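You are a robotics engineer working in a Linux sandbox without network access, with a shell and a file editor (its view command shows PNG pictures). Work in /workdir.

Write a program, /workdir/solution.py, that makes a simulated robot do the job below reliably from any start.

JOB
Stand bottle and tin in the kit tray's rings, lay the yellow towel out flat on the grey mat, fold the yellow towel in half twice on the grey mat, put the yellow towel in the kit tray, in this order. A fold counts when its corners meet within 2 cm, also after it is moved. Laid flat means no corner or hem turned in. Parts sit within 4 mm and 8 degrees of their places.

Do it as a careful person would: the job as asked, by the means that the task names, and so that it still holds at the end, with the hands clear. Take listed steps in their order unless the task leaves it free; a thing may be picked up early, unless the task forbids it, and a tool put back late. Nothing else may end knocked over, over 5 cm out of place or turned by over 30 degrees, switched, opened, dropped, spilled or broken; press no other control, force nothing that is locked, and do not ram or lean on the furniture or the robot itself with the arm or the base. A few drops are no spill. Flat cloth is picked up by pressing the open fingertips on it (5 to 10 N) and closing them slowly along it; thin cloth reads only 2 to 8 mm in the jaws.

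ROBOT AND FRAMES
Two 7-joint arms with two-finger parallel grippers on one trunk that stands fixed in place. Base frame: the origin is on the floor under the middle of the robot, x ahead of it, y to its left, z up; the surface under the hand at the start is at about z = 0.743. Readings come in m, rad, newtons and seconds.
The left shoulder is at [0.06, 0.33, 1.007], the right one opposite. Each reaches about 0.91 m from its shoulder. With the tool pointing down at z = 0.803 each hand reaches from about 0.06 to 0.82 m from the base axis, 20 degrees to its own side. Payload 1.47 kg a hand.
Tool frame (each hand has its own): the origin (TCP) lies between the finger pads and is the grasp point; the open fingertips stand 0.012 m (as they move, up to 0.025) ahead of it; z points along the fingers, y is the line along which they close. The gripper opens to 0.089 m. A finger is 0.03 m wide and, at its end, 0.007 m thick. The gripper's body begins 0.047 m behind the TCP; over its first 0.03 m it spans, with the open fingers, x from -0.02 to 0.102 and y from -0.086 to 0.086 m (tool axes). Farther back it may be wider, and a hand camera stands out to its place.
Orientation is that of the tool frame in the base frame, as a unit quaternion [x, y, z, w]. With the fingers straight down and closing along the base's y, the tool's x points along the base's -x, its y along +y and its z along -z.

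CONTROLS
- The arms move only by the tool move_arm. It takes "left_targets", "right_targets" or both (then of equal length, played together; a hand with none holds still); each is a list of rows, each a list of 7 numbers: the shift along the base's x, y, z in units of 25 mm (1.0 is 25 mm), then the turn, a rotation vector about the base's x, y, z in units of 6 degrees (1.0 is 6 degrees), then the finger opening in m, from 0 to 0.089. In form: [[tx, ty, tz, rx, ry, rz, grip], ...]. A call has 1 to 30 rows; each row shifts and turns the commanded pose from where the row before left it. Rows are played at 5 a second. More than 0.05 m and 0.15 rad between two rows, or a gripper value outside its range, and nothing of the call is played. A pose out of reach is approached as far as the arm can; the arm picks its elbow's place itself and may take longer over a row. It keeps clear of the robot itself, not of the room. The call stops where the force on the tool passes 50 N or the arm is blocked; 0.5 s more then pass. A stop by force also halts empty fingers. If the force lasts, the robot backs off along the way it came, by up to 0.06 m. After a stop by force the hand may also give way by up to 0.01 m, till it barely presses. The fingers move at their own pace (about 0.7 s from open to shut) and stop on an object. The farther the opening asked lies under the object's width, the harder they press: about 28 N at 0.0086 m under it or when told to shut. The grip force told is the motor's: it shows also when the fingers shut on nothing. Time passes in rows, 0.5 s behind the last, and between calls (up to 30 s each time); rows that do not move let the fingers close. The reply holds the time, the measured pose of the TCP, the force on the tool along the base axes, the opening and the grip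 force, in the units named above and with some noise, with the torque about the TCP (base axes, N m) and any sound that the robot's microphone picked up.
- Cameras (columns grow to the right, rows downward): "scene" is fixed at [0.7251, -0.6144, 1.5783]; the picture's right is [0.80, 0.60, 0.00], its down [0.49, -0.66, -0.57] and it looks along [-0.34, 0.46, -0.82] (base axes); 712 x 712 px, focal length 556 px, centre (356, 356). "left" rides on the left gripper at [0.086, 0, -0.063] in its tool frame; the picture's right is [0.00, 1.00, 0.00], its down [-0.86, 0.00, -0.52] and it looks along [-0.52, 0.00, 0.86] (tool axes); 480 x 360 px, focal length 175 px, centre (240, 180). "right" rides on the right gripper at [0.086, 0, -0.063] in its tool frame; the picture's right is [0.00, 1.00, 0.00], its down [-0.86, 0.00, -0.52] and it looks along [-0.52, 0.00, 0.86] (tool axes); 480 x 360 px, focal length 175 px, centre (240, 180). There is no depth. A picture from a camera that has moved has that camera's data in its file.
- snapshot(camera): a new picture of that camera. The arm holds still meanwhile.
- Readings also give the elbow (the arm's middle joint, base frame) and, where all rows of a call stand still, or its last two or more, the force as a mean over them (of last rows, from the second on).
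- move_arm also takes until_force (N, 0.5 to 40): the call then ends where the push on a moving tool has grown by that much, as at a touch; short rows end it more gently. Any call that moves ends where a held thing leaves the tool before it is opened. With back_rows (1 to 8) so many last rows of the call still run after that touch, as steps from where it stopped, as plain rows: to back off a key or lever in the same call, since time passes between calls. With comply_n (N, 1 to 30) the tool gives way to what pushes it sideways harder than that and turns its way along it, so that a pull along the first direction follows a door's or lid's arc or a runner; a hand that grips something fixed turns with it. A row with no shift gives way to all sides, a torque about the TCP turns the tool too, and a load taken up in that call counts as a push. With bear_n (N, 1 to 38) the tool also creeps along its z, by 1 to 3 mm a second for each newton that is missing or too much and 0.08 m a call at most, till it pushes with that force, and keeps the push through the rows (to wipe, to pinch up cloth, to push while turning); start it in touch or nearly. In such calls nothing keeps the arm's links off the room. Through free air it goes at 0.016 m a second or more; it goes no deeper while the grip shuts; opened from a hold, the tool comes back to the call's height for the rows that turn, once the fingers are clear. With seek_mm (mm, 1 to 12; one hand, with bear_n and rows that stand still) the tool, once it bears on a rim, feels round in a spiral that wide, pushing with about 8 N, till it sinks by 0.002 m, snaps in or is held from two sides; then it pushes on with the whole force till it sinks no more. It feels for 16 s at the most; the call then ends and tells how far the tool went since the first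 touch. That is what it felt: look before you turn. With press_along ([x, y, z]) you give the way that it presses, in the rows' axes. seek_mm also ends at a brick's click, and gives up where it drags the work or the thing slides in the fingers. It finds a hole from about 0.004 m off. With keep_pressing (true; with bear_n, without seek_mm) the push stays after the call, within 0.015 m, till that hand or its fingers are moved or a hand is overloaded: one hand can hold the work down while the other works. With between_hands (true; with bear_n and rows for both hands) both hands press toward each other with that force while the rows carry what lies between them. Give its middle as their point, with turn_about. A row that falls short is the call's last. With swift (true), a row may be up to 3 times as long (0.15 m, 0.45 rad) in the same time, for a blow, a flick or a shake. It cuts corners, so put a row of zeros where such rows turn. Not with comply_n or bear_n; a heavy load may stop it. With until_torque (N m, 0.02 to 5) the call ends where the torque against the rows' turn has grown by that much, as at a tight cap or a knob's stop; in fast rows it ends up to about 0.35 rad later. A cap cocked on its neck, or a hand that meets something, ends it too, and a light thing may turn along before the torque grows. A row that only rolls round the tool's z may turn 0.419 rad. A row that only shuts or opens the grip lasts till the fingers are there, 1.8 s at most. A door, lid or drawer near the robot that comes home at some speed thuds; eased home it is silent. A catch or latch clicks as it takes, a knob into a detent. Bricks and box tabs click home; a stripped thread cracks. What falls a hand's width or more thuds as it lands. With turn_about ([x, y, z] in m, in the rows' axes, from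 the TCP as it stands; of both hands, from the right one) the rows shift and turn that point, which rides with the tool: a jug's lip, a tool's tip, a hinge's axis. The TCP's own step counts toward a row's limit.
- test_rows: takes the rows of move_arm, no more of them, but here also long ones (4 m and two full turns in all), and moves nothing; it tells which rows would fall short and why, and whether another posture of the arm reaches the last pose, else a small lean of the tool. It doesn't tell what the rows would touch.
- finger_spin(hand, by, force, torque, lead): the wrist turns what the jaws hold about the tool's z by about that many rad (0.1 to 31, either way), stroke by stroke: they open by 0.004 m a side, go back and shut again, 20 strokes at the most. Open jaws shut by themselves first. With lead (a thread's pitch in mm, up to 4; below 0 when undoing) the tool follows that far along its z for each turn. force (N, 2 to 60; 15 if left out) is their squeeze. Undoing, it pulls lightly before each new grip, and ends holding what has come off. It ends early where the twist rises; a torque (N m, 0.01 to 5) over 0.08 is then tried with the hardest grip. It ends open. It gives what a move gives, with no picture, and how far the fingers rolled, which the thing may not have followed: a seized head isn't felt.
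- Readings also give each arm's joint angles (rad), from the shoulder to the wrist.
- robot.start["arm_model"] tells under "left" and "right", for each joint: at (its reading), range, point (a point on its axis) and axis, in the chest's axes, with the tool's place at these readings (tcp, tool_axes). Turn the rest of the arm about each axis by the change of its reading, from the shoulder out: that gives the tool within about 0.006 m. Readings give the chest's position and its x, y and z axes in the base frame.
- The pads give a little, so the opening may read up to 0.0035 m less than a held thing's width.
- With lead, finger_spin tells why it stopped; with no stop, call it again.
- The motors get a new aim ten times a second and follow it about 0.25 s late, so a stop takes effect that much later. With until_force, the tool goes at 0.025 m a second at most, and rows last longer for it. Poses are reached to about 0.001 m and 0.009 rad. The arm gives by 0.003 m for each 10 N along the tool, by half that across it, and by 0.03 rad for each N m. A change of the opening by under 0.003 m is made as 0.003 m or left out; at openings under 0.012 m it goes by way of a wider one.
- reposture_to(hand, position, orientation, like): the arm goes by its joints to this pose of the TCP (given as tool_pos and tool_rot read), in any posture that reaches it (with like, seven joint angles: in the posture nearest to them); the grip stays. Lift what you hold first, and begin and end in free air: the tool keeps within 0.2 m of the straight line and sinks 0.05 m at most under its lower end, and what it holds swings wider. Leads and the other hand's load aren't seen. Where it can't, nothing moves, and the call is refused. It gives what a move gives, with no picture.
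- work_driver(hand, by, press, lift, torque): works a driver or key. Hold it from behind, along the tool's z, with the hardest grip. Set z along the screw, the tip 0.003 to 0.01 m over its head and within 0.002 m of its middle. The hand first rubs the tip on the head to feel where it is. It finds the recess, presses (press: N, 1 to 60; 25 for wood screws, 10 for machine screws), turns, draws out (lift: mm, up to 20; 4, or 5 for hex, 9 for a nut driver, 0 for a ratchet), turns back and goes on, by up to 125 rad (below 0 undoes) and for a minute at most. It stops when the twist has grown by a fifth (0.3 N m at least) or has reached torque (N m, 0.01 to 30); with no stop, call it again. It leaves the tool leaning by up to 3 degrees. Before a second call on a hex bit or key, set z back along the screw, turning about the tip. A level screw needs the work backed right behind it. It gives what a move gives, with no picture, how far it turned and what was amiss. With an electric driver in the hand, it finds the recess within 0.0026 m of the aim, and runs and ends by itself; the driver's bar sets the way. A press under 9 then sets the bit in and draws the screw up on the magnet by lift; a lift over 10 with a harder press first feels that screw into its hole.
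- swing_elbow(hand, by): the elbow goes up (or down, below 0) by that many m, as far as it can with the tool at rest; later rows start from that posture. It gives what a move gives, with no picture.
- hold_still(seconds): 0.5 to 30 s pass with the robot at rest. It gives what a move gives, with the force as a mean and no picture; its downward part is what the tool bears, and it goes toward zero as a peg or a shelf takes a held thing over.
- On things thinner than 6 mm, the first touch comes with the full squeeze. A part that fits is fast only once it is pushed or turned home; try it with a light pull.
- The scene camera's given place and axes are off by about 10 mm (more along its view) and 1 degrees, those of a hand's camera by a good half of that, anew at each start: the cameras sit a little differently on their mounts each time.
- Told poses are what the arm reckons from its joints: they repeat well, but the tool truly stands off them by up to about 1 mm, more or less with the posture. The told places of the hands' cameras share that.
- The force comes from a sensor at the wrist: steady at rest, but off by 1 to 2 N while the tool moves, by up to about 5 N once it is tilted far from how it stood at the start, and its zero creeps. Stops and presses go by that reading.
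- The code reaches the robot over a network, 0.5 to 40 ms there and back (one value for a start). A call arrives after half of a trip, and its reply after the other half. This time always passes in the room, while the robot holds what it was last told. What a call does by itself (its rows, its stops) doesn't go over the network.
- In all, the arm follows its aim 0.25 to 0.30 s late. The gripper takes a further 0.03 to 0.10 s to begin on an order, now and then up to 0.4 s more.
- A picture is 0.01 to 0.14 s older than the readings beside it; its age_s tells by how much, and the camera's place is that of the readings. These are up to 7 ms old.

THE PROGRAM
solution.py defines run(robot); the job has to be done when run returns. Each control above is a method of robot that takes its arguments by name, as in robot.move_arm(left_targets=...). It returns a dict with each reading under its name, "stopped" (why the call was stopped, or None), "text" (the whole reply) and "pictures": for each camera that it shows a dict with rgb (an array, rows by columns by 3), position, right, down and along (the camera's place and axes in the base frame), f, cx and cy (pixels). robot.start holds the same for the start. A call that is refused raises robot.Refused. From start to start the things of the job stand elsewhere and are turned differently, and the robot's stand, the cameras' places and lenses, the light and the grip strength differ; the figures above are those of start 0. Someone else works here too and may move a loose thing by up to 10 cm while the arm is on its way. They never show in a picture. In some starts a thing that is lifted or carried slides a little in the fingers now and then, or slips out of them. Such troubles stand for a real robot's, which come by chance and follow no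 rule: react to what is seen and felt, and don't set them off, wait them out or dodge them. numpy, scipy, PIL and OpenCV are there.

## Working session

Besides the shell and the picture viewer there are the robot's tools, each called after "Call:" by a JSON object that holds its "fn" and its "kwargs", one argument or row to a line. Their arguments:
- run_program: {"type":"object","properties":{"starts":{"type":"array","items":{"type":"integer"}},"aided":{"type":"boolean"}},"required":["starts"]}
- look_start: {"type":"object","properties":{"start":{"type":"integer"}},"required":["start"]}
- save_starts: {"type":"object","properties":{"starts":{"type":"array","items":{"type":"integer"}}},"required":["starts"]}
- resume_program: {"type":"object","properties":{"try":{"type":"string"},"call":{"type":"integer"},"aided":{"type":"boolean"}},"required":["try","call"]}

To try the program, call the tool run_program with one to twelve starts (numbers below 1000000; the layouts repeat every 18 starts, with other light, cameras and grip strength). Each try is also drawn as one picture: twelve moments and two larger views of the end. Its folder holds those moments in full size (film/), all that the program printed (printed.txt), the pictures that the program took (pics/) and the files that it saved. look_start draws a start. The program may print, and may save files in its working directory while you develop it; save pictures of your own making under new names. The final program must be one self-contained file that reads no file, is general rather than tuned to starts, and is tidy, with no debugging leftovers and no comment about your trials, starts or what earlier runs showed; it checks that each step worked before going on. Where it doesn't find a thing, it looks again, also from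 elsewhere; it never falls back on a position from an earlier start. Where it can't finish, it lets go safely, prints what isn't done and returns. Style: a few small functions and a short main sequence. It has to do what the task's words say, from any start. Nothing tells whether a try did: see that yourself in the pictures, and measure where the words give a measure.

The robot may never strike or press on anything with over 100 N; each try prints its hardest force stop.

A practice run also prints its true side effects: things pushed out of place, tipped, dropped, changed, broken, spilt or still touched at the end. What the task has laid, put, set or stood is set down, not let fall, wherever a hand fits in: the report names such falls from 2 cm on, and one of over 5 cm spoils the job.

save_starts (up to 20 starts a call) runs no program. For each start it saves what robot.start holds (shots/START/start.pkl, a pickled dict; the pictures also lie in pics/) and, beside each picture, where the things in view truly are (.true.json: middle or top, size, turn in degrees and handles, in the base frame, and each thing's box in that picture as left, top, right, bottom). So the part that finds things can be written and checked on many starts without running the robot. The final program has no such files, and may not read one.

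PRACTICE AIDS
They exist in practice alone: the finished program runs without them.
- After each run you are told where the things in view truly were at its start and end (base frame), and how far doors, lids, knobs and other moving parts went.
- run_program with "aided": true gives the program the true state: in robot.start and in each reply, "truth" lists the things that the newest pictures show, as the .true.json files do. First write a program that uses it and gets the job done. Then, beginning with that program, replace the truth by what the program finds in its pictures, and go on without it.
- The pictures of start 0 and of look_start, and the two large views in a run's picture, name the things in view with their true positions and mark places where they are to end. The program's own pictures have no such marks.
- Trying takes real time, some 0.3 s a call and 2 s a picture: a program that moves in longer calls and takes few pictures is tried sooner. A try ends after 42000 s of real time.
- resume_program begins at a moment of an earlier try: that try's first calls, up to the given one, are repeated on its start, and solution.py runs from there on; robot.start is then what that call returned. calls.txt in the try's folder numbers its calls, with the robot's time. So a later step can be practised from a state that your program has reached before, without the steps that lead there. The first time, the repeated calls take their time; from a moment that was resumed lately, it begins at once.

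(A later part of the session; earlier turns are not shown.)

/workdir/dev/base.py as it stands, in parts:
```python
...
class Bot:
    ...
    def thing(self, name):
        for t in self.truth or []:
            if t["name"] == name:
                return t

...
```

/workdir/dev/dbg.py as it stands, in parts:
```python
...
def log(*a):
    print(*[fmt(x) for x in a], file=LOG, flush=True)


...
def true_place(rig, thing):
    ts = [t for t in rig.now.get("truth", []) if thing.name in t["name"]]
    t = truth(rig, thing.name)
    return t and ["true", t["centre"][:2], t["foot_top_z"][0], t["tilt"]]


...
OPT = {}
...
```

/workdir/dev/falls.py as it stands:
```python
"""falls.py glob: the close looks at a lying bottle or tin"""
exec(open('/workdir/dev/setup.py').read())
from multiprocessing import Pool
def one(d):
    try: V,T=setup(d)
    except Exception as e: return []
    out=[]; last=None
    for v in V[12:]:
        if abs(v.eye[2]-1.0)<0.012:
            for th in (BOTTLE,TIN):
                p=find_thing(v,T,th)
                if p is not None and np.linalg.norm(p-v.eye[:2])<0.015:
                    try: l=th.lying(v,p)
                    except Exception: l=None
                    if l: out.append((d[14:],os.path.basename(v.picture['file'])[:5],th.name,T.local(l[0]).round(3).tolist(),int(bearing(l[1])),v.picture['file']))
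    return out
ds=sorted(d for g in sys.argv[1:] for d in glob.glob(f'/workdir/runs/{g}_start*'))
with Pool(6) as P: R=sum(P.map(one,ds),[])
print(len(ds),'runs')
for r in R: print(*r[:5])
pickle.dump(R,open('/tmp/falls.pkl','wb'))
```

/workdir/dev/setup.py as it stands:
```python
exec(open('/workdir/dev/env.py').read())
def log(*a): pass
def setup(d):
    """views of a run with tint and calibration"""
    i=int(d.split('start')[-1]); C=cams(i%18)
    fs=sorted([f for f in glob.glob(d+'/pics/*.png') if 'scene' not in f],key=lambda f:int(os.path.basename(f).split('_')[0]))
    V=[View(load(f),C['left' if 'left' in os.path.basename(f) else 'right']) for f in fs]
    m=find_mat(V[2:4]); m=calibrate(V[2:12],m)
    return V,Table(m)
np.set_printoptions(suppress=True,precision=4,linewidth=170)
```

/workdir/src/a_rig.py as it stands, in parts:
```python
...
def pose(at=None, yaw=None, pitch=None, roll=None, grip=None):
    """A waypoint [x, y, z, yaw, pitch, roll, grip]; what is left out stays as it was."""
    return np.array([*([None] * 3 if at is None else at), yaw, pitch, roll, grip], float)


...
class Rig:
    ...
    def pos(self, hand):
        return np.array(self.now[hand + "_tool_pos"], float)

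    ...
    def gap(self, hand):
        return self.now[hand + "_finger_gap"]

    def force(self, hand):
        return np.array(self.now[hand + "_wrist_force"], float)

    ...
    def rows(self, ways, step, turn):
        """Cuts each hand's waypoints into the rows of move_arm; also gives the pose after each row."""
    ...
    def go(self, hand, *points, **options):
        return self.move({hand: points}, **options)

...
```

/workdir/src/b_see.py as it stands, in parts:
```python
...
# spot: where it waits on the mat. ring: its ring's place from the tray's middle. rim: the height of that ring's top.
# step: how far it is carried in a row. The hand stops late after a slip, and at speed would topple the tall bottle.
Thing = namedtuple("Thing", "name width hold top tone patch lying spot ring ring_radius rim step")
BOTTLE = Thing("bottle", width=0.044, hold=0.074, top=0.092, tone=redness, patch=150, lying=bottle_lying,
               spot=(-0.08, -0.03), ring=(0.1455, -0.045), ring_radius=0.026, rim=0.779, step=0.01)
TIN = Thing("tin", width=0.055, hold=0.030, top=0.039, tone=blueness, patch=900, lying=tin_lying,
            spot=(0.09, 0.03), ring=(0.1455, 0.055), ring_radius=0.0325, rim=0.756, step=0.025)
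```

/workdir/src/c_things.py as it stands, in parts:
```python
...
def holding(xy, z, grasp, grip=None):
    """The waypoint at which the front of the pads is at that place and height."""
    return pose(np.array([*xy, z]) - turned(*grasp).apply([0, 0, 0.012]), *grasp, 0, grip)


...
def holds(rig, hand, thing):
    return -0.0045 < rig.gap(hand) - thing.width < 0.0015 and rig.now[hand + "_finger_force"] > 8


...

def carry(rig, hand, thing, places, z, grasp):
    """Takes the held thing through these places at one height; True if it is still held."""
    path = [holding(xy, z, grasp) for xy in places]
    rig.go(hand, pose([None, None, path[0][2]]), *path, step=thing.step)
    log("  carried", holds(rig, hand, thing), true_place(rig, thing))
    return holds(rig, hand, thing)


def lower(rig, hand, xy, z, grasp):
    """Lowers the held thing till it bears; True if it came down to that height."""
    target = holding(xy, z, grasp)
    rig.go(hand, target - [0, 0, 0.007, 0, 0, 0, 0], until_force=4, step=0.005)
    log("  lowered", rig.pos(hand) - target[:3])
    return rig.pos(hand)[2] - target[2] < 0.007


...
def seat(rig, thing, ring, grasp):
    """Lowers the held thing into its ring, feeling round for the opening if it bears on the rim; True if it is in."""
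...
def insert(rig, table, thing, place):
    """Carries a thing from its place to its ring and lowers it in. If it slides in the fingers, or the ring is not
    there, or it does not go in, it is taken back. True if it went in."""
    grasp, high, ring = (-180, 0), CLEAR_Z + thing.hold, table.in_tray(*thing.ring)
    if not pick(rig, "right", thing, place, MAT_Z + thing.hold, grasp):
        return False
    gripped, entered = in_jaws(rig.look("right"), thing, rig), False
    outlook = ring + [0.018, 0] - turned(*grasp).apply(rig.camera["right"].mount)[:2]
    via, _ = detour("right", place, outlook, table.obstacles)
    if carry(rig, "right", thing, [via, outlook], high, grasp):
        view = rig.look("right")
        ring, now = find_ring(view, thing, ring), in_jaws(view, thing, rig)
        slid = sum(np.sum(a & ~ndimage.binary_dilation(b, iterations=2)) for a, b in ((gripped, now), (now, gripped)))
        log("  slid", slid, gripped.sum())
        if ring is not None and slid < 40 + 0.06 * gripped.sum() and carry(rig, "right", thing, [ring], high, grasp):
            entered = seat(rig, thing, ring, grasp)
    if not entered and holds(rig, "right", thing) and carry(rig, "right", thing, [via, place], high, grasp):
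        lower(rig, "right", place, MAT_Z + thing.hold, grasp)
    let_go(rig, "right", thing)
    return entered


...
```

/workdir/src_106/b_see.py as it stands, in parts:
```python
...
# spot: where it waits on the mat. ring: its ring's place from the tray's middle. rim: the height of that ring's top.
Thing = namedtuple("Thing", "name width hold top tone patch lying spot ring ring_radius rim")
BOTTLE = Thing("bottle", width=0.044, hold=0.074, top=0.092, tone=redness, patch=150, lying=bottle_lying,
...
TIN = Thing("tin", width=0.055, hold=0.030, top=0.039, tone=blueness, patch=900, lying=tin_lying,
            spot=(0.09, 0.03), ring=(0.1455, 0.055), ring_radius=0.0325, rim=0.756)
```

```bash
cd /workdir; ls runs/107_start1; cut -c1-200 runs/107_start1/log.txt | head -90; for r in 094 099 100 101 106; do ls -d runs/${r}_start* | sed 's/.*start//' | sort -n | tr '\n' ' '; echo; done
```

```text
calls.txt
film
film.png
log.txt
pics
printed.txt
solution.py
OPT {'limit': 420, 'things_only': 1, 'lay2': ((-0.02, -0.39), -90)}
mat [.4447 -.0448] .03 [[.398 -.363 .744] -90.0]
located bottle left [.5119 .3035] None [true [.513 .303] .74 0]
  gripped .0428 [true [.513 .303] .74 0]
  carried True [true [.367 -.075] .765 1]
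  lowered [-.0004 -.0001 .0025]
located bottle right [.3654 -.0756] None [true [.366 -.075] .743 0]
tray [.3974 -.3623 .] [[.398 -.363 .744] -90.0]
located tin left [.7671 .1444] None [true [.767 .144] .74 0]
  gripped .0548 [true [.768 .145] .74 0]
   !! stop 116.3 stopped in row 14 (left hand): the held thing left the tool; the commanded pose is now the measured one
  carried False [true [.595 .027] .743 0]
located tin right [.5941 .0266] None [true [.595 .027] .743 0]
  gripped .0548 [true [.595 .027] .743 0]
   !! stop 138.6 stopped in row 9 (right hand): the held thing left the tool; the commanded pose is now the measured one
  carried False [true [.567 -.078] .743 0]
tray [.3982 -.3627 .] [[.398 -.363 .744] -90.0]
located tin right [.5663 -.0792] None [true [.567 -.078] .743 0]
  gripped .054 [true [.567 -.078] .743 0]
  carried True [true [.475 -.308] .789 0]
ring [.5427 -.3082] .4167
  slid 0 6685
  carried True [true [.544 -.308] .789 0]
  lowered [.0002 -.0001 .0002]
located tin right [.5416 -.3085] None [true [.543 -.308] .744 0]
tray [.3974 -.3625 .] [[.398 -.363 .744] -90.0]
located bottle right [.3657 -.0754] None [true [.366 -.075] .743 0]
  gripped .0428 [true [.366 -.075] .743 0]
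  lowered [-.0007 -.0005 .0467]
LAID 201.4 [true [.425 -.436] .739 72]
located bottle right [.4251 -.4579] [[.4238 -.4409] [-.0077 -1.]] [true [.425 -.436] .739 72]
  gripped .0416 [true [.424 -.432] .739 75]
   !! stop 245.1 stopped in row 6 (right hand): the held thing left the tool; the commanded pose is now the measured one
  tipped 90 25 [true [.493 -.13] .742 90]
located bottle right [.5159 -.0796] [[.4871 -.143] [-.4082 -.9129]] [true [.493 -.13] .742 90]
  gripped .0428 [true [.493 -.13] .741 90]
  tipped 90 25 [true [.535 -.016] .76 1]
  lowered [.0005 .0005 .0062]
located bottle right [.5347 -.0162] None [true [.535 -.016] .743 0]
  gripped .0428 [true [.535 -.016] .743 0]
  carried True [true [.365 -.074] .79 1]
  lowered [.0005 .0004 -.0001]
located bottle right [.3645 -.0743] None [true [.364 -.074] .743 0]
tray [.3985 -.3625 .] [[.398 -.363 .744] -90.0]
located tin right [.5424 -.3087] None [true [.543 -.308] .744 0]
  gripped .054 [true [.543 -.308] .744 0]
  carried True [true [.535 -.014] .79 0]
  lowered [.0001 .0004 -.001]
located tin right [.5353 -.0147] None [true [.536 -.014] .743 0]
  gripped .054 [true [.536 -.015] .743 0]
  carried True [true [.476 -.308] .789 0]
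ring [.5433 -.3086] .45
  slid 0 6655
  carried True [true [.545 -.309] .789 0]
  lowered [.0001 .0001 .0006]
located tin right [.543 -.309] None [true [.544 -.308] .744 0]
tray [.3988 -.3629 .] [[.398 -.363 .744] -90.0]
tray [.3976 -.3625 .] [[.398 -.363 .744] -90.0]
located bottle right [.3642 -.0747] None [true [.364 -.074] .743 0]
  gripped .0428 [true [.365 -.075] .743 1]
  carried True [true [.462 -.404] .769 33]
  slid 4556 3983
  carried True [true [.352 -.073] .766 30]
  lowered [-.0002 .0001 .0224]
TROUBLE the watchdog ended it
54 55 56 57 58 59 60 61 62 63 64 65 
66 67 68 69 70 71 72 73 74 75 76 77 
78 79 80 81 82 83 84 85 86 87 88 89 
90 91 92 93 94 95 96 97 98 99 100 101 
138 139 140 141 142 143 144 145 146 147 148 149 
```

```bash
cd /workdir; timeout 550 python3 dev/falls.py 088 094 099 100 101 106; cat runs/*/log.txt 2>/dev/null | grep "gripped" | awk '{print $2}' | sort | uniq -c | tr '\n' ';'
```

```text
60 runs
094_start56 068_r bottle [-0.053, -0.042] -124
094_start60 070_l bottle [0.113, 0.146] -130
094_start60 098_r bottle [0.022, 0.074] -108
100_start82 065_r bottle [-0.026, -0.072] -100
100_start84 065_r bottle [-0.034, -0.072] -92
100_start86 072_r bottle [0.002, 0.139] -119
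101_start96 150_r bottle [-0.077, -0.122] -89
106_start143 166_r bottle [-0.076, -0.122] -88
106_start144 081_r bottle [-0.176, -0.029] -179
106_start144 179_r bottle [-0.176, -0.029] -179
106_start144 196_r bottle [-0.176, -0.029] -179
106_start144 212_r bottle [-0.176, -0.029] -179
106_start144 228_r bottle [-0.175, -0.029] -179
106_start144 245_r bottle [-0.175, -0.029] -179
106_start144 261_r bottle [-0.176, -0.029] -179
106_start144 277_r bottle [-0.175, -0.03] -179
106_start144 293_r bottle [-0.176, -0.029] -179
106_start144 309_r bottle [-0.175, -0.029] 180
106_start144 325_r bottle [-0.175, -0.029] 179
106_start144 341_r bottle [-0.175, -0.03] -179
106_start144 357_r bottle [-0.176, -0.029] -179
106_start146 067_l bottle [0.07, 0.145] -133
106_start146 089_r bottle [-0.08, -0.03] -90
      1 .0413;      2 .0415;     23 .0416;      7 .0417;     16 .0419;     46 .042;      6 .0421;     32 .0422;     31 .0423;     47 .0424;     25 .0425;      1 .0426;      6 .0427;     83 .0428;     31 .0429;      1 .0431;      5 .0432;      1 .0441;      1 .0448;      2 .0454;      1 .0528;     18 .0535;     32 .0536;      1 .0537;      2 .0538;      5 .0539;     42 .054;     39 .0541;      8 .0542;      9 .0543;     33 .0544;     27 .0545;     27 .0547;     72 .0548;     39 .0549;      3 .055;
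```

```bash
cd /workdir; python3 - <<'E'
import re
p='src/c_things.py'; s=open(p).read()
old=s[s.index('def carry('):s.index('def lower(')]
new='''def carry(rig, hand, thing, places, z, grasp):
    """Takes the held thing through these places at one height; True if it is still held. The grip is felt after
    each short stretch, as a thing that has slipped would be dragged over by its top."""
    path = [holding(xy, z, grasp) for xy in places]
    _, stretches = rig.rows({hand: [pose([None, None, path[0][2]]), *path]}, 0.025, 7.5)
    for end in stretches[hand]:
        rig.go(hand, end)
        if not holds(rig, hand, thing):
            log("  lost", rig.now["time_s"], rig.gap(hand), rig.pos(hand), true_place(rig, thing))
            return False
    log("  carried", rig.now["time_s"], true_place(rig, thing))
    return True


'''
s=s.replace(old,new)
s=s.replace('- thing.width < 0.0015 and','- thing.width < 0.0005 and')
old='''        if ring is not None and slid < 40 + 0.06 * gripped.sum() and carry(rig, "right", thing, [ring], high, grasp):
            entered = seat(rig, thing, ring, grasp)
'''
new='''        if slid > 40 + 0.3 * gripped.sum():
            high += 0.025           # its foot may now hang lower than the tray's walls
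        elif ring is not None and slid < 40 + 0.06 * gripped.sum() and carry(rig, "right", thing, [ring], high, grasp):
            entered = seat(rig, thing, ring, grasp)
'''
assert old in s
s=s.replace(old,new)
open(p,'w').write(s)
p='src/b_see.py'; s=open(p).read()
s=s.replace("# step: how far it is carried in a row. The hand stops late after a slip, and at speed would topple the tall bottle.\n","")
s=s.replace(' ring_radius rim step")',' ring_radius rim")').replace(', step=0.01)',')').replace('rim=0.756, step=0.025)','rim=0.756)')
open(p,'w').write(s)
E
cat > dev/p8.py <<'E'
BASE=dict(limit=700, things_only=1)
BY_START={}
E
dev/mk.sh p8; diff -r src src_106 | grep -c '^[<>]'
```

```text
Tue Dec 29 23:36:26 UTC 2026
58
```

Call:
{"fn": "run_program", "kwargs": {
  "starts": [56,60,82,84,86,96,143,144,146,1,95,138],
  "aided": true
}}

```text
start 56: the program ran to its end; ended at 268 s after 249 calls; force stops 0; side effects: none; picture: runs/108_start56/film.png
truly, at the start (base frame, m): polish bottle middle [0.691, 0.237, 0.801], turned 76.0 degrees; wax tin middle [0.814, 0.286, 0.76], turned 43.0 degrees; yellow towel middle [0.453, 0.32, 0.755], its own corners [[0.361, 0.393, 0.741], [0.436, 0.34, 0.741], [0.409, 0.173, 0.764], [0.578, 0.328, 0.745]], 35% lying open; grey mat top [0.545, 0.005, 0.743], turned -90.0 degrees; kit tray top [0.498, -0.313, 0.744], turned -90.0 degrees; kit tray middle [0.531, -0.313, 0.757], turned -90.0 degrees
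truly, at the end (base frame, m): polish bottle middle [0.645, -0.357, 0.805], turned 79.0 degrees; wax tin middle [0.644, -0.257, 0.764], turned 38.0 degrees; yellow towel middle [0.453, 0.32, 0.755], its own corners [[0.361, 0.393, 0.741], [0.436, 0.34, 0.741], [0.409, 0.173, 0.764], [0.578, 0.328, 0.745]], 35% lying open; grey mat top [0.545, 0.005, 0.743], turned -90.0 degrees; kit tray top [0.499, -0.313, 0.744], turned -90.0 degrees; kit tray middle [0.531, -0.313, 0.757], turned -90.0 degrees

start 60: the program ran to its end; ended at 282 s after 270 calls; force stops 0; side effects: none; picture: runs/108_start60/film.png
truly, at the start (base frame, m): polish bottle middle [0.773, 0.082, 0.801], turned -170.0 degrees; wax tin middle [0.69, 0.185, 0.76], turned 98.0 degrees; yellow towel middle [0.523, 0.149, 0.757], its own corners [[0.465, 0.263, 0.752], [0.515, 0.179, 0.741], [0.451, 0.023, 0.778], [0.638, 0.136, 0.741]], 32% lying open; grey mat top [0.595, -0.145, 0.743], turned -90.0 degrees; kit tray top [0.548, -0.463, 0.744], turned -90.0 degrees; kit tray middle [0.581, -0.463, 0.757], turned -90.0 degrees
truly, at the end (base frame, m): polish bottle middle [0.694, -0.506, 0.805], turned -169.0 degrees; wax tin middle [0.694, -0.407, 0.764], turned 102.0 degrees; yellow towel middle [0.523, 0.149, 0.757], its own corners [[0.465, 0.263, 0.752], [0.515, 0.179, 0.741], [0.451, 0.023, 0.778], [0.638, 0.136, 0.741]], 32% lying open; grey mat top [0.595, -0.145, 0.743], turned -90.0 degrees; kit tray top [0.548, -0.463, 0.744], turned -90.0 degrees; kit tray middle [0.581, -0.463, 0.757], turned -90.0 degrees

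start 82: the program ran to its end; ended at 315 s after 297 calls; force stops 0; side effects: none; picture: runs/108_start82/film.png
truly, at the start (base frame, m): polish bottle middle [0.806, 0.181, 0.801], turned 40.0 degrees; wax tin middle [0.611, 0.387, 0.76], turned -168.0 degrees; yellow towel middle [0.473, 0.28, 0.757], its own corners [[0.391, 0.377, 0.746], [0.456, 0.328, 0.744], [0.424, 0.145, 0.777], [0.585, 0.224, 0.741]], 32% lying open; grey mat top [0.545, -0.045, 0.743], turned -90.0 degrees; kit tray top [0.498, -0.363, 0.744], turned -90.0 degrees
truly, at the end (base frame, m): polish bottle middle [0.641, -0.408, 0.805], turned 40.0 degrees; wax tin middle [0.641, -0.306, 0.764], turned -167.0 degrees; yellow towel middle [0.473, 0.28, 0.757], its own corners [[0.391, 0.377, 0.746], [0.456, 0.328, 0.744], [0.424, 0.145, 0.777], [0.585, 0.224, 0.741]], 32% lying open; grey mat top [0.545, -0.045, 0.743], turned -90.0 degrees; kit tray top [0.496, -0.363, 0.744], turned -89.0 degrees; kit tray middle [0.528, -0.363, 0.757], turned -89.0 degrees

start 84: the program ran to its end; ended at 313 s after 302 calls; force stops 0; side effects: none; picture: runs/108_start84/film.png
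truly, at the start (base frame, m): polish bottle middle [0.717, 0.183, 0.801], turned 164.0 degrees; wax tin middle [0.698, 0.354, 0.76], turned 144.0 degrees; yellow towel middle [0.529, 0.176, 0.76], its own corners [[0.486, 0.283, 0.741], [0.521, 0.201, 0.741], [0.41, 0.086, 0.744], [0.65, 0.162, 0.741]], 33% lying open; grey mat top [0.545, -0.095, 0.743], turned -90.0 degrees; kit tray top [0.498, -0.413, 0.744], turned -90.0 degrees; kit tray middle [0.531, -0.413, 0.757], turned -90.0 degrees
truly, at the end (base frame, m): polish bottle middle [0.641, -0.453, 0.805], turned 171.0 degrees; wax tin middle [0.64, -0.351, 0.764], turned 148.0 degrees; yellow towel middle [0.529, 0.176, 0.76], its own corners [[0.486, 0.283, 0.741], [0.521, 0.201, 0.741], [0.41, 0.086, 0.744], [0.65, 0.162, 0.741]], 33% lying open; grey mat top [0.545, -0.095, 0.743], turned -90.0 degrees; kit tray top [0.495, -0.411, 0.744], turned -88.0 degrees; kit tray middle [0.528, -0.41, 0.757], turned -88.0 degrees

start 86: the program ran to its end; ended at 256 s after 259 calls; force stops 0; side effects: none; picture: runs/108_start86/film.png
truly, at the start (base frame, m): polish bottle middle [0.532, 0.326, 0.801], turned -108.0 degrees; wax tin middle [0.679, 0.166, 0.76], turned -47.0 degrees; yellow towel middle [0.368, 0.257, 0.757], its own corners [[0.331, 0.376, 0.743], [0.381, 0.284, 0.741], [0.254, 0.172, 0.741], [0.443, 0.156, 0.741]], 29% lying open; grey mat top [0.445, -0.095, 0.743], turned -90.0 degrees; kit tray top [0.398, -0.413, 0.744], turned -90.0 degrees; kit tray middle [0.431, -0.413, 0.757], turned -90.0 degrees
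truly, at the end (base frame, m): polish bottle middle [0.545, -0.457, 0.805], turned -107.0 degrees; wax tin middle [0.544, -0.357, 0.764], turned -48.0 degrees; yellow towel middle [0.368, 0.257, 0.757], its own corners [[0.331, 0.376, 0.743], [0.381, 0.284, 0.741], [0.254, 0.172, 0.741], [0.443, 0.156, 0.741]], 29% lying open; grey mat top [0.445, -0.095, 0.743], turned -90.0 degrees; kit tray top [0.398, -0.413, 0.744], turned -90.0 degrees; kit tray middle [0.431, -0.413, 0.757], turned -90.0 degrees

start 96: the program ran to its end; ended at 460 s after 440 calls; force stops 0; side effects: none; picture: runs/108_start96/film.png
truly, at the start (base frame, m): polish bottle middle [0.773, 0.082, 0.801], turned -170.0 degrees; wax tin middle [0.69, 0.185, 0.76], turned 98.0 degrees; yellow towel middle [0.523, 0.149, 0.757], its own corners [[0.465, 0.263, 0.752], [0.515, 0.179, 0.741], [0.451, 0.023, 0.778], [0.638, 0.136, 0.741]], 32% lying open; grey mat top [0.595, -0.145, 0.743], turned -90.0 degrees; kit tray top [0.548, -0.463, 0.744], turned -90.0 degrees; kit tray middle [0.581, -0.463, 0.757], turned -90.0 degrees
truly, at the end (base frame, m): polish bottle middle [0.695, -0.507, 0.805], turned 146.0 degrees; wax tin middle [0.694, -0.409, 0.764], turned 101.0 degrees; yellow towel middle [0.523, 0.149, 0.757], its own corners [[0.465, 0.263, 0.752], [0.515, 0.179, 0.741], [0.451, 0.023, 0.778], [0.638, 0.136, 0.741]], 32% lying open; grey mat top [0.595, -0.145, 0.743], turned -90.0 degrees; kit tray top [0.548, -0.463, 0.744], turned -90.0 degrees; kit tray middle [0.581, -0.463, 0.757], turned -90.0 degrees

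start 143: the program ran to its end; ended at 246 s after 239 calls; force stops 0; side effects: none; picture: runs/108_start143/film.png
truly, at the start (base frame, m): polish bottle middle [0.719, 0.126, 0.801], turned 88.0 degrees; wax tin middle [0.582, 0.261, 0.76], turned -32.0 degrees; yellow towel middle [0.407, 0.225, 0.756], its own corners [[0.384, 0.348, 0.741], [0.406, 0.247, 0.741], [0.276, 0.139, 0.734], [0.525, 0.157, 0.742]], 37% lying open; grey mat top [0.495, -0.095, 0.743], turned -90.0 degrees; kit tray top [0.448, -0.413, 0.744], turned -90.0 degrees; kit tray middle [0.481, -0.413, 0.757], turned -90.0 degrees
truly, at the end (base frame, m): polish bottle middle [0.594, -0.458, 0.805], turned 84.0 degrees; wax tin middle [0.593, -0.358, 0.764], turned -36.0 degrees; yellow towel middle [0.407, 0.225, 0.756], its own corners [[0.384, 0.348, 0.741], [0.406, 0.247, 0.741], [0.276, 0.139, 0.734], [0.525, 0.157, 0.742]], 37% lying open; grey mat top [0.495, -0.095, 0.743], turned -90.0 degrees; kit tray top [0.448, -0.413, 0.744], turned -90.0 degrees; kit tray middle [0.481, -0.413, 0.757], turned -90.0 degrees

start 144: the program ran to its end; ended at 354 s after 352 calls; force stops 0; side effects: none; picture: runs/108_start144/film.png
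truly, at the start (base frame, m): polish bottle middle [0.681, 0.111, 0.801], turned -45.0 degrees; wax tin middle [0.585, 0.234, 0.76], turned -76.0 degrees; yellow towel middle [0.304, 0.205, 0.758], its own corners [[0.215, 0.309, 0.759], [0.288, 0.253, 0.741], [0.276, 0.049, 0.744], [0.428, 0.167, 0.741]], 32% lying open; grey mat top [0.395, -0.095, 0.743], turned -90.0 degrees; kit tray top [0.348, -0.413, 0.744], turned -90.0 degrees; kit tray middle [0.381, -0.413, 0.757], turned -90.0 degrees
truly, at the end (base frame, m): polish bottle middle [0.494, -0.459, 0.805], turned -50.0 degrees; wax tin middle [0.495, -0.358, 0.764], turned -79.0 degrees; yellow towel middle [0.304, 0.205, 0.758], its own corners [[0.215, 0.309, 0.759], [0.288, 0.253, 0.741], [0.276, 0.049, 0.744], [0.428, 0.167, 0.741]], 32% lying open; grey mat top [0.395, -0.095, 0.743], turned -90.0 degrees; kit tray top [0.348, -0.413, 0.744], turned -90.0 degrees; kit tray middle [0.381, -0.413, 0.757], turned -90.0 degrees

start 146: the program ran to its end; ended at 254 s after 225 calls; force stops 0; side effects: none; picture: runs/108_start146/film.png
truly, at the start (base frame, m): polish bottle middle [0.691, 0.236, 0.801], turned 76.0 degrees; wax tin middle [0.814, 0.286, 0.76], turned 43.0 degrees; yellow towel middle [0.453, 0.32, 0.755], its own corners [[0.362, 0.393, 0.741], [0.436, 0.34, 0.741], [0.409, 0.172, 0.764], [0.578, 0.328, 0.745]], 35% lying open; grey mat top [0.545, 0.005, 0.743], turned -90.0 degrees; kit tray top [0.498, -0.313, 0.744], turned -90.0 degrees; kit tray middle [0.53, -0.313, 0.757], turned -90.0 degrees
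truly, at the end (base frame, m): polish bottle middle [0.641, -0.355, 0.805], turned 79.0 degrees; wax tin middle [0.64, -0.256, 0.764], turned 43.0 degrees; yellow towel middle [0.453, 0.32, 0.755], its own corners [[0.362, 0.393, 0.741], [0.436, 0.34, 0.741], [0.409, 0.172, 0.764], [0.578, 0.328, 0.745]], 35% lying open; grey mat top [0.545, 0.005, 0.743], turned -90.0 degrees; kit tray top [0.496, -0.312, 0.744], turned -90.0 degrees; kit tray middle [0.528, -0.312, 0.757], turned -90.0 degrees

start 1: the program ran to its end; ended at 237 s after 226 calls; force stops 0; side effects: none; picture: runs/108_start1/film.png
truly, at the start (base frame, m): polish bottle middle [0.513, 0.303, 0.801], turned 85.0 degrees; wax tin middle [0.767, 0.144, 0.76], turned -64.0 degrees; yellow towel middle [0.395, 0.305, 0.756], its own corners [[0.327, 0.399, 0.751], [0.398, 0.33, 0.741], [0.296, 0.213, 0.741], [0.468, 0.221, 0.741]], 26% lying open; grey mat top [0.445, -0.045, 0.743], turned -90.0 degrees; kit tray top [0.398, -0.363, 0.744], turned -90.0 degrees; kit tray middle [0.43, -0.363, 0.757], turned -90.0 degrees
truly, at the end (base frame, m): polish bottle middle [0.544, -0.408, 0.805], turned 79.0 degrees; wax tin middle [0.543, -0.309, 0.764], turned -65.0 degrees; yellow towel middle [0.395, 0.305, 0.756], its own corners [[0.327, 0.399, 0.751], [0.398, 0.33, 0.741], [0.296, 0.213, 0.741], [0.468, 0.221, 0.741]], 26% lying open; grey mat top [0.445, -0.045, 0.743], turned -90.0 degrees; kit tray top [0.398, -0.363, 0.744], turned -90.0 degrees; kit tray middle [0.431, -0.363, 0.757], turned -90.0 degrees

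start 95: the program ran to its end; ended at 289 s after 264 calls; force stops 0; side effects: none; picture: runs/108_start95/film.png
truly, at the start (base frame, m): polish bottle middle [0.609, 0.13, 0.801], turned -66.0 degrees; wax tin middle [0.717, 0.163, 0.76], turned -120.0 degrees; yellow towel middle [0.346, 0.161, 0.757], its own corners [[0.287, 0.253, 0.748], [0.345, 0.186, 0.741], [0.261, 0.137, 0.741], [0.45, 0.163, 0.742]], 26% lying open; grey mat top [0.395, -0.095, 0.743], turned -90.0 degrees; kit tray top [0.348, -0.413, 0.744], turned -90.0 degrees; kit tray middle [0.381, -0.413, 0.757], turned -90.0 degrees
truly, at the end (base frame, m): polish bottle middle [0.488, -0.449, 0.805], turned -64.0 degrees; wax tin middle [0.488, -0.35, 0.764], turned -116.0 degrees; yellow towel middle [0.346, 0.161, 0.757], its own corners [[0.287, 0.253, 0.748], [0.345, 0.186, 0.741], [0.261, 0.137, 0.741], [0.45, 0.163, 0.742]], 26% lying open; grey mat top [0.395, -0.095, 0.743], turned -90.0 degrees; kit tray top [0.343, -0.408, 0.744], turned -89.0 degrees; kit tray middle [0.375, -0.408, 0.757], turned -89.0 degrees

start 138: the program ran to its end; ended at 253 s after 231 calls; force stops 0; side effects: none; picture: runs/108_start138/film.png
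truly, at the start (base frame, m): polish bottle middle [0.717, 0.183, 0.801], turned 164.0 degrees; wax tin middle [0.698, 0.354, 0.76], turned 144.0 degrees; yellow towel middle [0.529, 0.176, 0.76], its own corners [[0.486, 0.283, 0.741], [0.521, 0.201, 0.741], [0.41, 0.086, 0.744], [0.65, 0.162, 0.741]], 33% lying open; grey mat top [0.545, -0.095, 0.743], turned -90.0 degrees; kit tray top [0.498, -0.413, 0.744], turned -90.0 degrees; kit tray middle [0.531, -0.413, 0.757], turned -90.0 degrees
truly, at the end (base frame, m): polish bottle middle [0.645, -0.459, 0.805], turned 165.0 degrees; wax tin middle [0.644, -0.358, 0.764], turned 145.0 degrees; yellow towel middle [0.529, 0.176, 0.76], its own corners [[0.486, 0.283, 0.741], [0.521, 0.201, 0.741], [0.41, 0.086, 0.744], [0.65, 0.162, 0.741]], 33% lying open; grey mat top [0.545, -0.095, 0.743], turned -90.0 degrees; kit tray top [0.498, -0.413, 0.744], turned -90.0 degrees; kit tray middle [0.531, -0.413, 0.757], turned -90.0 degrees
```

```bash
cd /workdir; for s in 56 60 82 84 86 96 143 144 146 1 95 138; do echo "== $s"; grep -E "lost|slid|tipped|TROUBLE|sought|!!" runs/108_start$s/log.txt | cut -c1-150; cat runs/108_start$s/printed.txt; done
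```

```text
== 56
  lost 69.6 .0385 [.5943 .1239 .8582] [true [.594 .124] .743 0]
  lost 88.2 .0432 [.5928 .1243 .8526] [true [.594 .124] .754 0]
  slid 39 6945
  slid 39 4094
== 60
  slid 1689 7448
  slid 4 7475
  slid 9 4829
== 82
  slid 9 6751
  slid 30 3910
  slid 21 3835
  sought [true [.641 -.408] .744 0] [[.528 -.363 .757] -89.0]
== 84
  slid 1 7624
  lost 205.0 .0413 [.4942 -.2059 .8765] [true [.497 -.206] .743 0]
  slid 1263 4674
  slid 4 4765
  sought [true [.643 -.454] .744 2] [[.495 -.411 .744] -88.0]
== 86
  lost 162.3 .0552 [.5328 -.0646 .8075] [true [.534 -.063] .755 2]
  slid 4 7684
  slid 25 4518
== 96
  tipped 90 25 [true [.685 -.114] .765 0]
   !! stop 231.2 stopped in row 1 (right hand): the held thing left the tool; the commanded pose is now the measured one
  lost 231.2 .0419 [.6849 -.116 .8317] [true [.688 -.089] .743 0]
  slid 1228 6232
  lost 309.4 .0544 [.6712 -.1802 .8324] [true [.671 -.16] .741 17]
  slid 1 6167
  slid 1232 3774
  slid 3 3801
== 143
  slid 7 7372
  slid 31 4207
== 144
  lost 152.3 .0472 [.4838 -.0686 .8082] [true [.485 -.066] .743 0]
  lost 180.2 .0544 [.4515 -.238 .833] [true [.45 -.266] .74 9]
  slid 920 6398
  lost 259.7 .0472 [.4756 -.1148 .8338] [true [.478 -.137] .743 0]
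  slid 0 6519
  slid 62 3634
== 146
  slid 6 7428
   !! stop 174.3 stopped in row 2 (right hand): it sank and bears again, or is held from two sides; the commanded pose is now the measured one
  sought [true [.643 -.258] .744 0] [[.498 -.313 .744] -90.0]
  slid 21 4627
  sought [true [.643 -.354] .744 2] [[.496 -.312 .744] -90.0]
== 1
  slid 1 6586
  slid 18 3868
== 95
  slid 4 7522
  slid 22 4300
  sought [true [.488 -.448] .744 0] [[.343 -.408 .744] -89.0]
== 138
  slid 0 5354
  slid 1 3121
   !! stop 238.3 stopped in row 2 (right hand): it sank and bears again, or is held from two sides; the commanded pose is now the measured one
  sought [true [.645 -.458] .744 0] [[.498 -.413 .744] -90.0]
```

```bash
cd /workdir; for s in 96 95 84 146; do echo "== $s"; cut -c1-150 runs/108_start$s/log.txt; done; grep -c sought runs/10[57]_start*/log.txt | tr '\n' ' '; for r in 100 101 106 108; do echo $r $(grep -l seek_mm runs/${r}_start*/calls.txt | wc -l); done; head -c 1500 runs/108_start95/calls.txt
```

```text
== 96
mat [.5947 -.1455] -.0055 [[.548 -.463 .744] -90.0]
located bottle left [.7727 .0802] None [true [.773 .082] .74 0]
  gripped .0425 [true [.773 .081] .74 0]
  carried 78.1 [true [.533 -.177] .74 30]
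  lowered [-.0021 -.0006 .0233]
located bottle right [.4552 -.1896] [[.4719 -.1873] [-.9916 -.1294]] [true [.484 -.185] .739 90]
  gripped .0308 [true [.54 -.189] .734 90]
located bottle right [.5083 -.1885] [[.5294 -.1891] [-.9976 .069]] [true [.54 -.189] .734 90]
  gripped .0419 [true [.54 -.19] .734 90]
  tipped 90 25 [true [.685 -.114] .765 0]
  lowered [-.0007 .0003 .002]
located bottle right [.6831 -.116] None [true [.684 -.115] .743 0]
  gripped .0428 [true [.684 -.116] .743 1]
  carried 164.7 [true [.515 -.176] .79 1]
  lowered [-.0003 -.0002 -.0001]
located bottle right [.5142 -.1763] None [true [.515 -.175] .743 0]
tray [.5487 -.4642 .] [[.548 -.463 .744] -90.0]
located tin left [.6904 .185] None [true [.69 .185] .74 0]
  gripped .0547 [true [.69 .186] .74 0]
  carried 207.6 [true [.686 -.114] .765 0]
  lowered [.0005 -.0006 .0032]
located tin right [.6853 -.1162] None [true [.686 -.115] .743 0]
  gripped .054 [true [.686 -.116] .743 0]
   !! stop 231.2 stopped in row 1 (right hand): the held thing left the tool; the commanded pose is now the measured one
  lost 231.2 .0419 [.6849 -.116 .8317] [true [.688 -.089] .743 0]
tray [.5486 -.4637 .] [[.548 -.463 .744] -90.0]
located tin right [.6873 -.09] None [true [.688 -.089] .743 0]
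  gripped .0536 [true [.688 -.09] .743 0]
  carried 265.3 [true [.627 -.409] .784 0]
ring [.6932 -.4089] .6167
  slid 1228 6232
  carried 278.2 [true [.688 -.089] .785 0]
  lowered [.0014 .0011 .0057]
tray [.5484 -.4637 .] [[.548 -.463 .744] -90.0]
located tin right [.6894 -.0904] None [true [.69 -.089] .743 0]
  gripped .0536 [true [.689 -.09] .743 0]
  lost 309.4 .0544 [.6712 -.1802 .8324] [true [.671 -.16] .741 17]
tray [.5486 -.4642 .] [[.548 -.463 .744] -90.0]
located tin right [.6703 -.1535] None [true [.671 -.152] .743 0]
  gripped .0536 [true [.671 -.153] .743 0]
  carried 342.7 [true [.627 -.41] .79 0]
ring [.6931 -.4086] .6167
  slid 1 6167
  carried 346.1 [true [.694 -.409] .79 0]
  lowered [-.0001 -.0001 .]
located tin right [.6934 -.4098] None [true [.694 -.409] .744 0]
tray [.5483 -.464 .] [[.548 -.463 .744] -90.0]
tray [.548 -.4639 .] [[.548 -.463 .744] -90.0]
located bottle right [.5143 -.1769] None [true [.515 -.175] .743 0]
  gripped .0428 [true [.515 -.176] .743 1]
  carried 390.6 [true [.626 -.51] .782 1]
ring [.6939 -.5087] .4667
  slid 1232 3774
  carried 404.9 [true [.515 -.177] .804 1]
  lowered [.0001 .0001 .0114]
tray [.5487 -.4637 .] [[.548 -.463 .744] -90.0]
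located bottle right [.5141 -.1781] None [true [.515 -.176] .743 0]
  gripped .0419 [true [.515 -.178] .743 1]
  carried 442.0 [true [.627 -.509] .79 1]
ring [.6943 -.5087] .4333
  slid 3 3801
  carried 445.2 [true [.696 -.509] .788 1]
  lowered [-.0002 .0008 .0005]
located bottle right [.6931 -.5083] None [true [.695 -.507] .744 0]
tray [.5483 -.4633 .] [[.548 -.463 .744] -90.0]
== 95
mat [.3953 -.0937] .1665 [[.348 -.413 .744] -90.0]
located bottle left [.6091 .1307] None [true [.609 .13] .74 0]
  gripped .0428 [true [.609 .13] .74 0]
  carried 77.3 [true [.315 -.124] .764 0]
  lowered [-.0012 . .0032]
located bottle right [.3135 -.1226] None [true [.314 -.124] .743 0]
tray [.3485 -.4118 .] [[.348 -.413 .744] -90.0]
located tin left [.7172 .1632] None [true [.717 .163] .74 0]
  gripped .0543 [true [.717 .164] .74 0]
  carried 126.3 [true [.485 -.064] .765 0]
  lowered [.0003 .0004 .0034]
located tin right [.4848 -.0626] None [true [.485 -.064] .743 0]
  gripped .042 [true [.406 -.03] .743 0]
tray [.3491 -.4122 .] [[.348 -.413 .744] -90.0]
located tin right [.4062 -.0277] None [true [.406 -.03] .743 0]
  gripped .0543 [true [.406 -.028] .743 0]
  carried 175.6 [true [.485 -.064] .789 0]
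  lowered [-.0011 . .0001]
located tin right [.4835 -.0621] None [true [.484 -.064] .743 0]
  gripped .0543 [true [.484 -.063] .743 0]
  carried 206.1 [true [.426 -.357] .789 0]
ring [.4939 -.3565] .5167
  slid 4 7522
  carried 209.2 [true [.495 -.356] .79 0]
  lowered [-.0004 .0002 .0003]
located tin right [.4927 -.3554] None [true [.494 -.356] .744 0]
tray [.3492 -.4125 .] [[.348 -.413 .744] -90.0]
tray [.3491 -.4126 .] [[.348 -.413 .744] -90.0]
located bottle right [.3133 -.1227] None [true [.314 -.124] .743 0]
  gripped .0428 [true [.314 -.123] .743 1]
  carried 251.9 [true [.427 -.456] .789 1]
ring [.4947 -.4563] .35
  slid 22 4300
  carried 256.0 [true [.496 -.458] .789 1]
  lowered [.0001 -.0007 .0279]
  sought [true [.488 -.448] .744 0] [[.343 -.408 .744] -89.0]
located bottle right [.4859 -.4464] None [true [.488 -.449] .744 0]
tray [.3439 -.408 .] [[.343 -.408 .744] -89.0]
== 84
mat [.5452 -.0939] .0119 [[.498 -.413 .744] -90.0]
located bottle left [.7161 .182] None [true [.717 .183] .74 0]
  gripped .0425 [true [.717 .183] .74 0]
  carried 79.9 [true [.468 -.123] .765 0]
  lowered [-.0001 -.0001 .003]
located bottle right [.4665 -.1225] None [true [.467 -.123] .743 0]
tray [.4992 -.4119 .] [[.498 -.413 .744] -90.0]
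located tin left [.6979 .3533] None [true [.698 .354] .74 0]
  gripped .0538 [true [.698 .354] .74 0]
  carried 131.4 [true [.636 -.063] .764 1]
  lowered [.0001 -.0002 .0026]
located tin right [.6364 -.0626] None [true [.636 -.063] .743 0]
  gripped .0538 [true [.637 -.062] .743 0]
  carried 169.0 [true [.576 -.356] .789 1]
ring [.6435 -.3568] .6
  slid 1 7624
  carried 172.1 [true [.643 -.356] .785 0]
  lowered [.0006 -. .0048]
located tin right [.6435 -.3565] None [true [.644 -.356] .744 0]
tray [.4985 -.4117 .] [[.498 -.413 .744] -90.0]
tray [.4985 -.4128 .] [[.498 -.413 .744] -90.0]
located bottle right [.4667 -.1221] None [true [.467 -.123] .743 0]
  gripped .0425 [true [.467 -.123] .743 1]
  lost 205.0 .0413 [.4942 -.2059 .8765] [true [.497 -.206] .743 0]
tray [.4993 -.4124 .] [[.498 -.413 .744] -90.0]
located bottle right [.4966 -.2051] None [true [.497 -.206] .743 0]
  gripped .0417 [true [.497 -.205] .743 1]
  carried 235.4 [true [.577 -.457] .784 0]
ring [.6443 -.4571] .5167
  slid 1263 4674
  carried 245.6 [true [.497 -.205] .783 1]
  lowered [.0006 .0004 .006]
tray [.498 -.4119 .] [[.498 -.413 .744] -90.0]
located bottle right [.4977 -.2033] None [true [.498 -.204] .743 0]
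  gripped .0417 [true [.498 -.204] .743 0]
  carried 276.3 [true [.576 -.456] .79 0]
ring [.6442 -.457] .5667
  slid 4 4765
  carried 279.4 [true [.646 -.457] .79 0]
  lowered [.0003 .0004 .0277]
  sought [true [.643 -.454] .744 2] [[.495 -.411 .744] -88.0]
located bottle right [.6399 -.4527] None [true [.641 -.453] .744 0]
tray [.496 -.4106 .] [[.495 -.411 .744] -88.0]
== 146
mat [.5447 .0046] -.0843 [[.498 -.313 .744] -90.0]
located bottle left [.6907 .2354] None [true [.691 .236] .74 0]
  gripped .0421 [true [.691 .236] .74 0]
  carried 77.6 [true [.466 -.026] .765 0]
  lowered [-.0004 -.0003 .0033]
located bottle right [.4627 -.0255] None [true [.465 -.025] .743 0]
tray [.4983 -.3131 .] [[.498 -.313 .744] -90.0]
located tin left [.8139 .2852] None [true [.814 .286] .74 0]
  gripped .0548 [true [.814 .286] .74 0]
  carried 129.2 [true [.635 .035] .765 0]
  lowered [.0004 .0003 .0029]
located tin right [.6346 .0351] None [true [.635 .035] .743 0]
  gripped .0548 [true [.635 .035] .743 0]
  carried 165.6 [true [.577 -.258] .79 0]
ring [.6424 -.2581] .5167
  slid 6 7428
  carried 168.7 [true [.644 -.258] .79 0]
  lowered [.0007 .0001 .0112]
   !! stop 174.3 stopped in row 2 (right hand): it sank and bears again, or is held from two sides; the commanded pose is now the measured one
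  sought [true [.643 -.258] .744 0] [[.498 -.313 .744] -90.0]
located tin right [.6407 -.2594] None [true [.643 -.258] .744 0]
tray [.4979 -.3147 .] [[.498 -.313 .744] -90.0]
tray [.498 -.3148 .] [[.498 -.313 .744] -90.0]
located bottle right [.4628 -.0261] None [true [.465 -.025] .743 0]
  gripped .0421 [true [.465 -.026] .743 0]
  carried 216.0 [true [.576 -.361] .79 0]
ring [.6443 -.3595] .4167
  slid 21 4627
  carried 219.2 [true [.645 -.36] .79 1]
  lowered [-.0006 .0007 .0274]
  sought [true [.643 -.354] .744 2] [[.496 -.312 .744] -90.0]
located bottle right [.6383 -.3549] None [true [.641 -.355] .744 0]
tray [.4954 -.3132 .] [[.496 -.312 .744] -90.0]
runs/105_start104/log.txt:1 runs/105_start105/log.txt:0 runs/105_start106/log.txt:0 runs/105_start108/log.txt:0 runs/105_start109/log.txt:1 runs/105_start113/log.txt:1 runs/105_start116/log.txt:1 runs/105_start122/log.txt:2 runs/105_start123/log.txt:0 runs/105_start126/log.txt:0 runs/105_start131/log.txt:1 runs/105_start95/log.txt:1 runs/107_start0/log.txt:1 runs/107_start1/log.txt:0 runs/107_start10/log.txt:1 runs/107_start11/log.txt:0 runs/107_start2/log.txt:1 runs/107_start3/log.txt:0 runs/107_start4/log.txt:0 runs/107_start5/log.txt:1 runs/107_start6/log.txt:0 runs/107_start7/log.txt:0 runs/107_start8/log.txt:0 runs/107_start9/log.txt:0 100 0
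101 0
106 0
108 0
1 3.1 s reposture_to
2 3.9 s move_arm
3 3.9 s snapshot
4 8.1 s reposture_to
5 8.8 s move_arm
6 8.8 s snapshot
7 11.2 s reposture_to
8 12.7 s move_arm
9 14.6 s reposture_to
10 15.3 s move_arm
11 15.3 s snapshot
12 18.6 s move_arm
13 18.6 s snapshot
14 21.8 s move_arm
15 21.8 s snapshot
16 24.7 s move_arm
17 24.8 s snapshot
18 25.7 s move_arm
19 29.6 s reposture_to
20 30.3 s move_arm
21 32.5 s reposture_to
22 33.3 s move_arm
23 33.3 s snapshot
24 36.5 s move_arm
25 36.5 s snapshot
26 39.6 s move_arm
27 39.7 s snapshot
28 42.6 s move_arm
29 42.6 s snapshot
30 43.7 s snapshot
31 44.7 s move_arm
32 48.3 s reposture_to
33 49.0 s move_arm
34 50.8 s reposture_to
35 51.5 s move_arm
36 51.5 s snapshot
37 53.5 s reposture_to
38 55.0 s move_arm
39 55.0 s snapshot
40 55.2 s snapshot
41 56.6 s reposture_to
42 57.5 s move_arm
43 61.6 s move_arm
44 63.4 s move_arm
45 63.4 s snapshot
46 64.3 s move_arm
47 65.0 s move_arm
48 65.9 s move_arm
49 66.7 s move_arm
50 67.4 s move_arm
51 68.3 s move_arm
52 69.1 s move_arm
53 70.0 s move_arm
54 70.8 s move_arm
55 71.7 s move_arm
56 72.5 s move_arm
57 73.4 s move_arm
58 74.1 s move_arm
59 75.0 s move_arm
60 75.8 s move_arm
61 76.5 s move_arm
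62 77.3 s move_arm
63 77.3 s snapshot
64 79.2 s move_arm
65 81.1 s move_arm
66 82.0 s move_arm
67 85.2 s reposture_to
68 86.8 s move_arm
69 89.5 s reposture_to
70 90.3 s move_arm
71 90.3 s snapshot
72 91.8 s reposture_to
73 92.5 s move_arm
74 92.5 s snapshot
75 92.7 s snapshot
76 95.0 s reposture_to
77 95.8 s move_
```

```bash
cd /workdir; for r in 105 107 108; do echo $r $(cat runs/${r}_start*/log.txt | grep slid | awk '$2>300{printf "%s ",$2}') "| lost" $(cat runs/${r}_start*/log.txt | grep -E "carried False|  lost" | wc -l); done
python3 - <<'E'
p='src/c_things.py'; s=open(p).read()
s=s.replace('''        rig.go(hand, end)
        if not holds''','''        rig.go(hand, end)
        log("   hop", rig.now["time_s"], rig.gap(hand), rig.now[hand + "_finger_force"], rig.force(hand), rig.now[hand + "_ft_torque"], OPT.get("hoptruth") and true_place(rig, thing))
        if not holds''')
open(p,'w').write(s)
E
cat > dev/p9.py <<'E'
BASE=dict(limit=85, things_only=1, hoptruth=1)
BY_START={}
E
dev/mk.sh p9; sed -n 40,66p runs/108_start96/calls.txt | tr '\n' ';'
```

```text
105 | lost 1
107 4556 | lost 12
108 920 1689 1263 1228 1232 | lost 9
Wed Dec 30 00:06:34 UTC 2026
40 55.8 s reposture_to;41 56.5 s move_arm;42 56.6 s snapshot;43 56.8 s snapshot;44 58.1 s reposture_to;45 58.9 s move_arm;46 63.0 s move_arm;47 64.8 s move_arm;48 64.8 s snapshot;49 65.7 s move_arm;50 66.6 s move_arm;51 67.5 s move_arm;52 68.4 s move_arm;53 69.1 s move_arm;54 69.9 s move_arm;55 70.6 s move_arm;56 71.3 s move_arm;57 72.1 s move_arm;58 72.8 s move_arm;59 73.6 s move_arm;60 74.3 s move_arm;61 75.0 s move_arm;62 75.8 s move_arm;63 76.5 s move_arm;64 77.3 s move_arm;65 78.1 s move_arm;66 78.2 s snapshot;
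```

Call:
{"fn": "run_program", "kwargs": {
  "starts": [96,56],
  "aided": true
}}

```text
start 96: the program ran to its end; ended at 95 s after 77 calls; force stops 0; side effects: none; picture: runs/109_start96/film.png
truly, at the start (base frame, m): polish bottle middle [0.773, 0.082, 0.801], turned -170.0 degrees; wax tin middle [0.69, 0.185, 0.76], turned 98.0 degrees; yellow towel middle [0.523, 0.149, 0.757], its own corners [[0.465, 0.263, 0.752], [0.515, 0.179, 0.741], [0.451, 0.023, 0.778], [0.638, 0.136, 0.741]], 32% lying open; grey mat top [0.595, -0.145, 0.743], turned -90.0 degrees; kit tray top [0.548, -0.463, 0.744], turned -90.0 degrees; kit tray middle [0.581, -0.463, 0.757], turned -90.0 degrees
truly, at the end (base frame, m): polish bottle middle [0.731, 0.033, 0.804], turned -173.0 degrees; wax tin middle [0.69, 0.185, 0.76], turned 98.0 degrees; yellow towel middle [0.523, 0.149, 0.757], its own corners [[0.465, 0.263, 0.752], [0.515, 0.179, 0.741], [0.451, 0.023, 0.778], [0.638, 0.136, 0.741]], 32% lying open; grey mat top [0.595, -0.145, 0.743], turned -90.0 degrees; kit tray top [0.548, -0.463, 0.744], turned -90.0 degrees; kit tray middle [0.581, -0.463, 0.757], turned -90.0 degrees
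Stopped, as the watchdog ended it: bottle and tin are not both in their rings; the towel is not spread, folded and packed

start 56: the program ran to its end; ended at 86 s after 82 calls; force stops 0; side effects: none; picture: runs/109_start56/film.png
truly, at the start (base frame, m): polish bottle middle [0.691, 0.237, 0.801], turned 76.0 degrees; wax tin middle [0.814, 0.286, 0.76], turned 43.0 degrees; yellow towel middle [0.453, 0.32, 0.755], its own corners [[0.361, 0.393, 0.741], [0.436, 0.34, 0.741], [0.409, 0.173, 0.764], [0.578, 0.328, 0.745]], 35% lying open; grey mat top [0.545, 0.005, 0.743], turned -90.0 degrees; kit tray top [0.498, -0.313, 0.744], turned -90.0 degrees; kit tray middle [0.531, -0.313, 0.757], turned -90.0 degrees
truly, at the end (base frame, m): polish bottle middle [0.463, -0.024, 0.804], turned 75.0 degrees; wax tin middle [0.814, 0.286, 0.76], turned 43.0 degrees; yellow towel middle [0.453, 0.32, 0.755], its own corners [[0.361, 0.393, 0.741], [0.436, 0.34, 0.741], [0.409, 0.173, 0.764], [0.578, 0.328, 0.745]], 35% lying open; grey mat top [0.545, 0.005, 0.743], turned -90.0 degrees; kit tray top [0.498, -0.313, 0.744], turned -90.0 degrees; kit tray middle [0.531, -0.313, 0.757], turned -90.0 degrees
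Stopped, as the watchdog ended it: bottle and tin are not both in their rings; the towel is not spread, folded and packed
```

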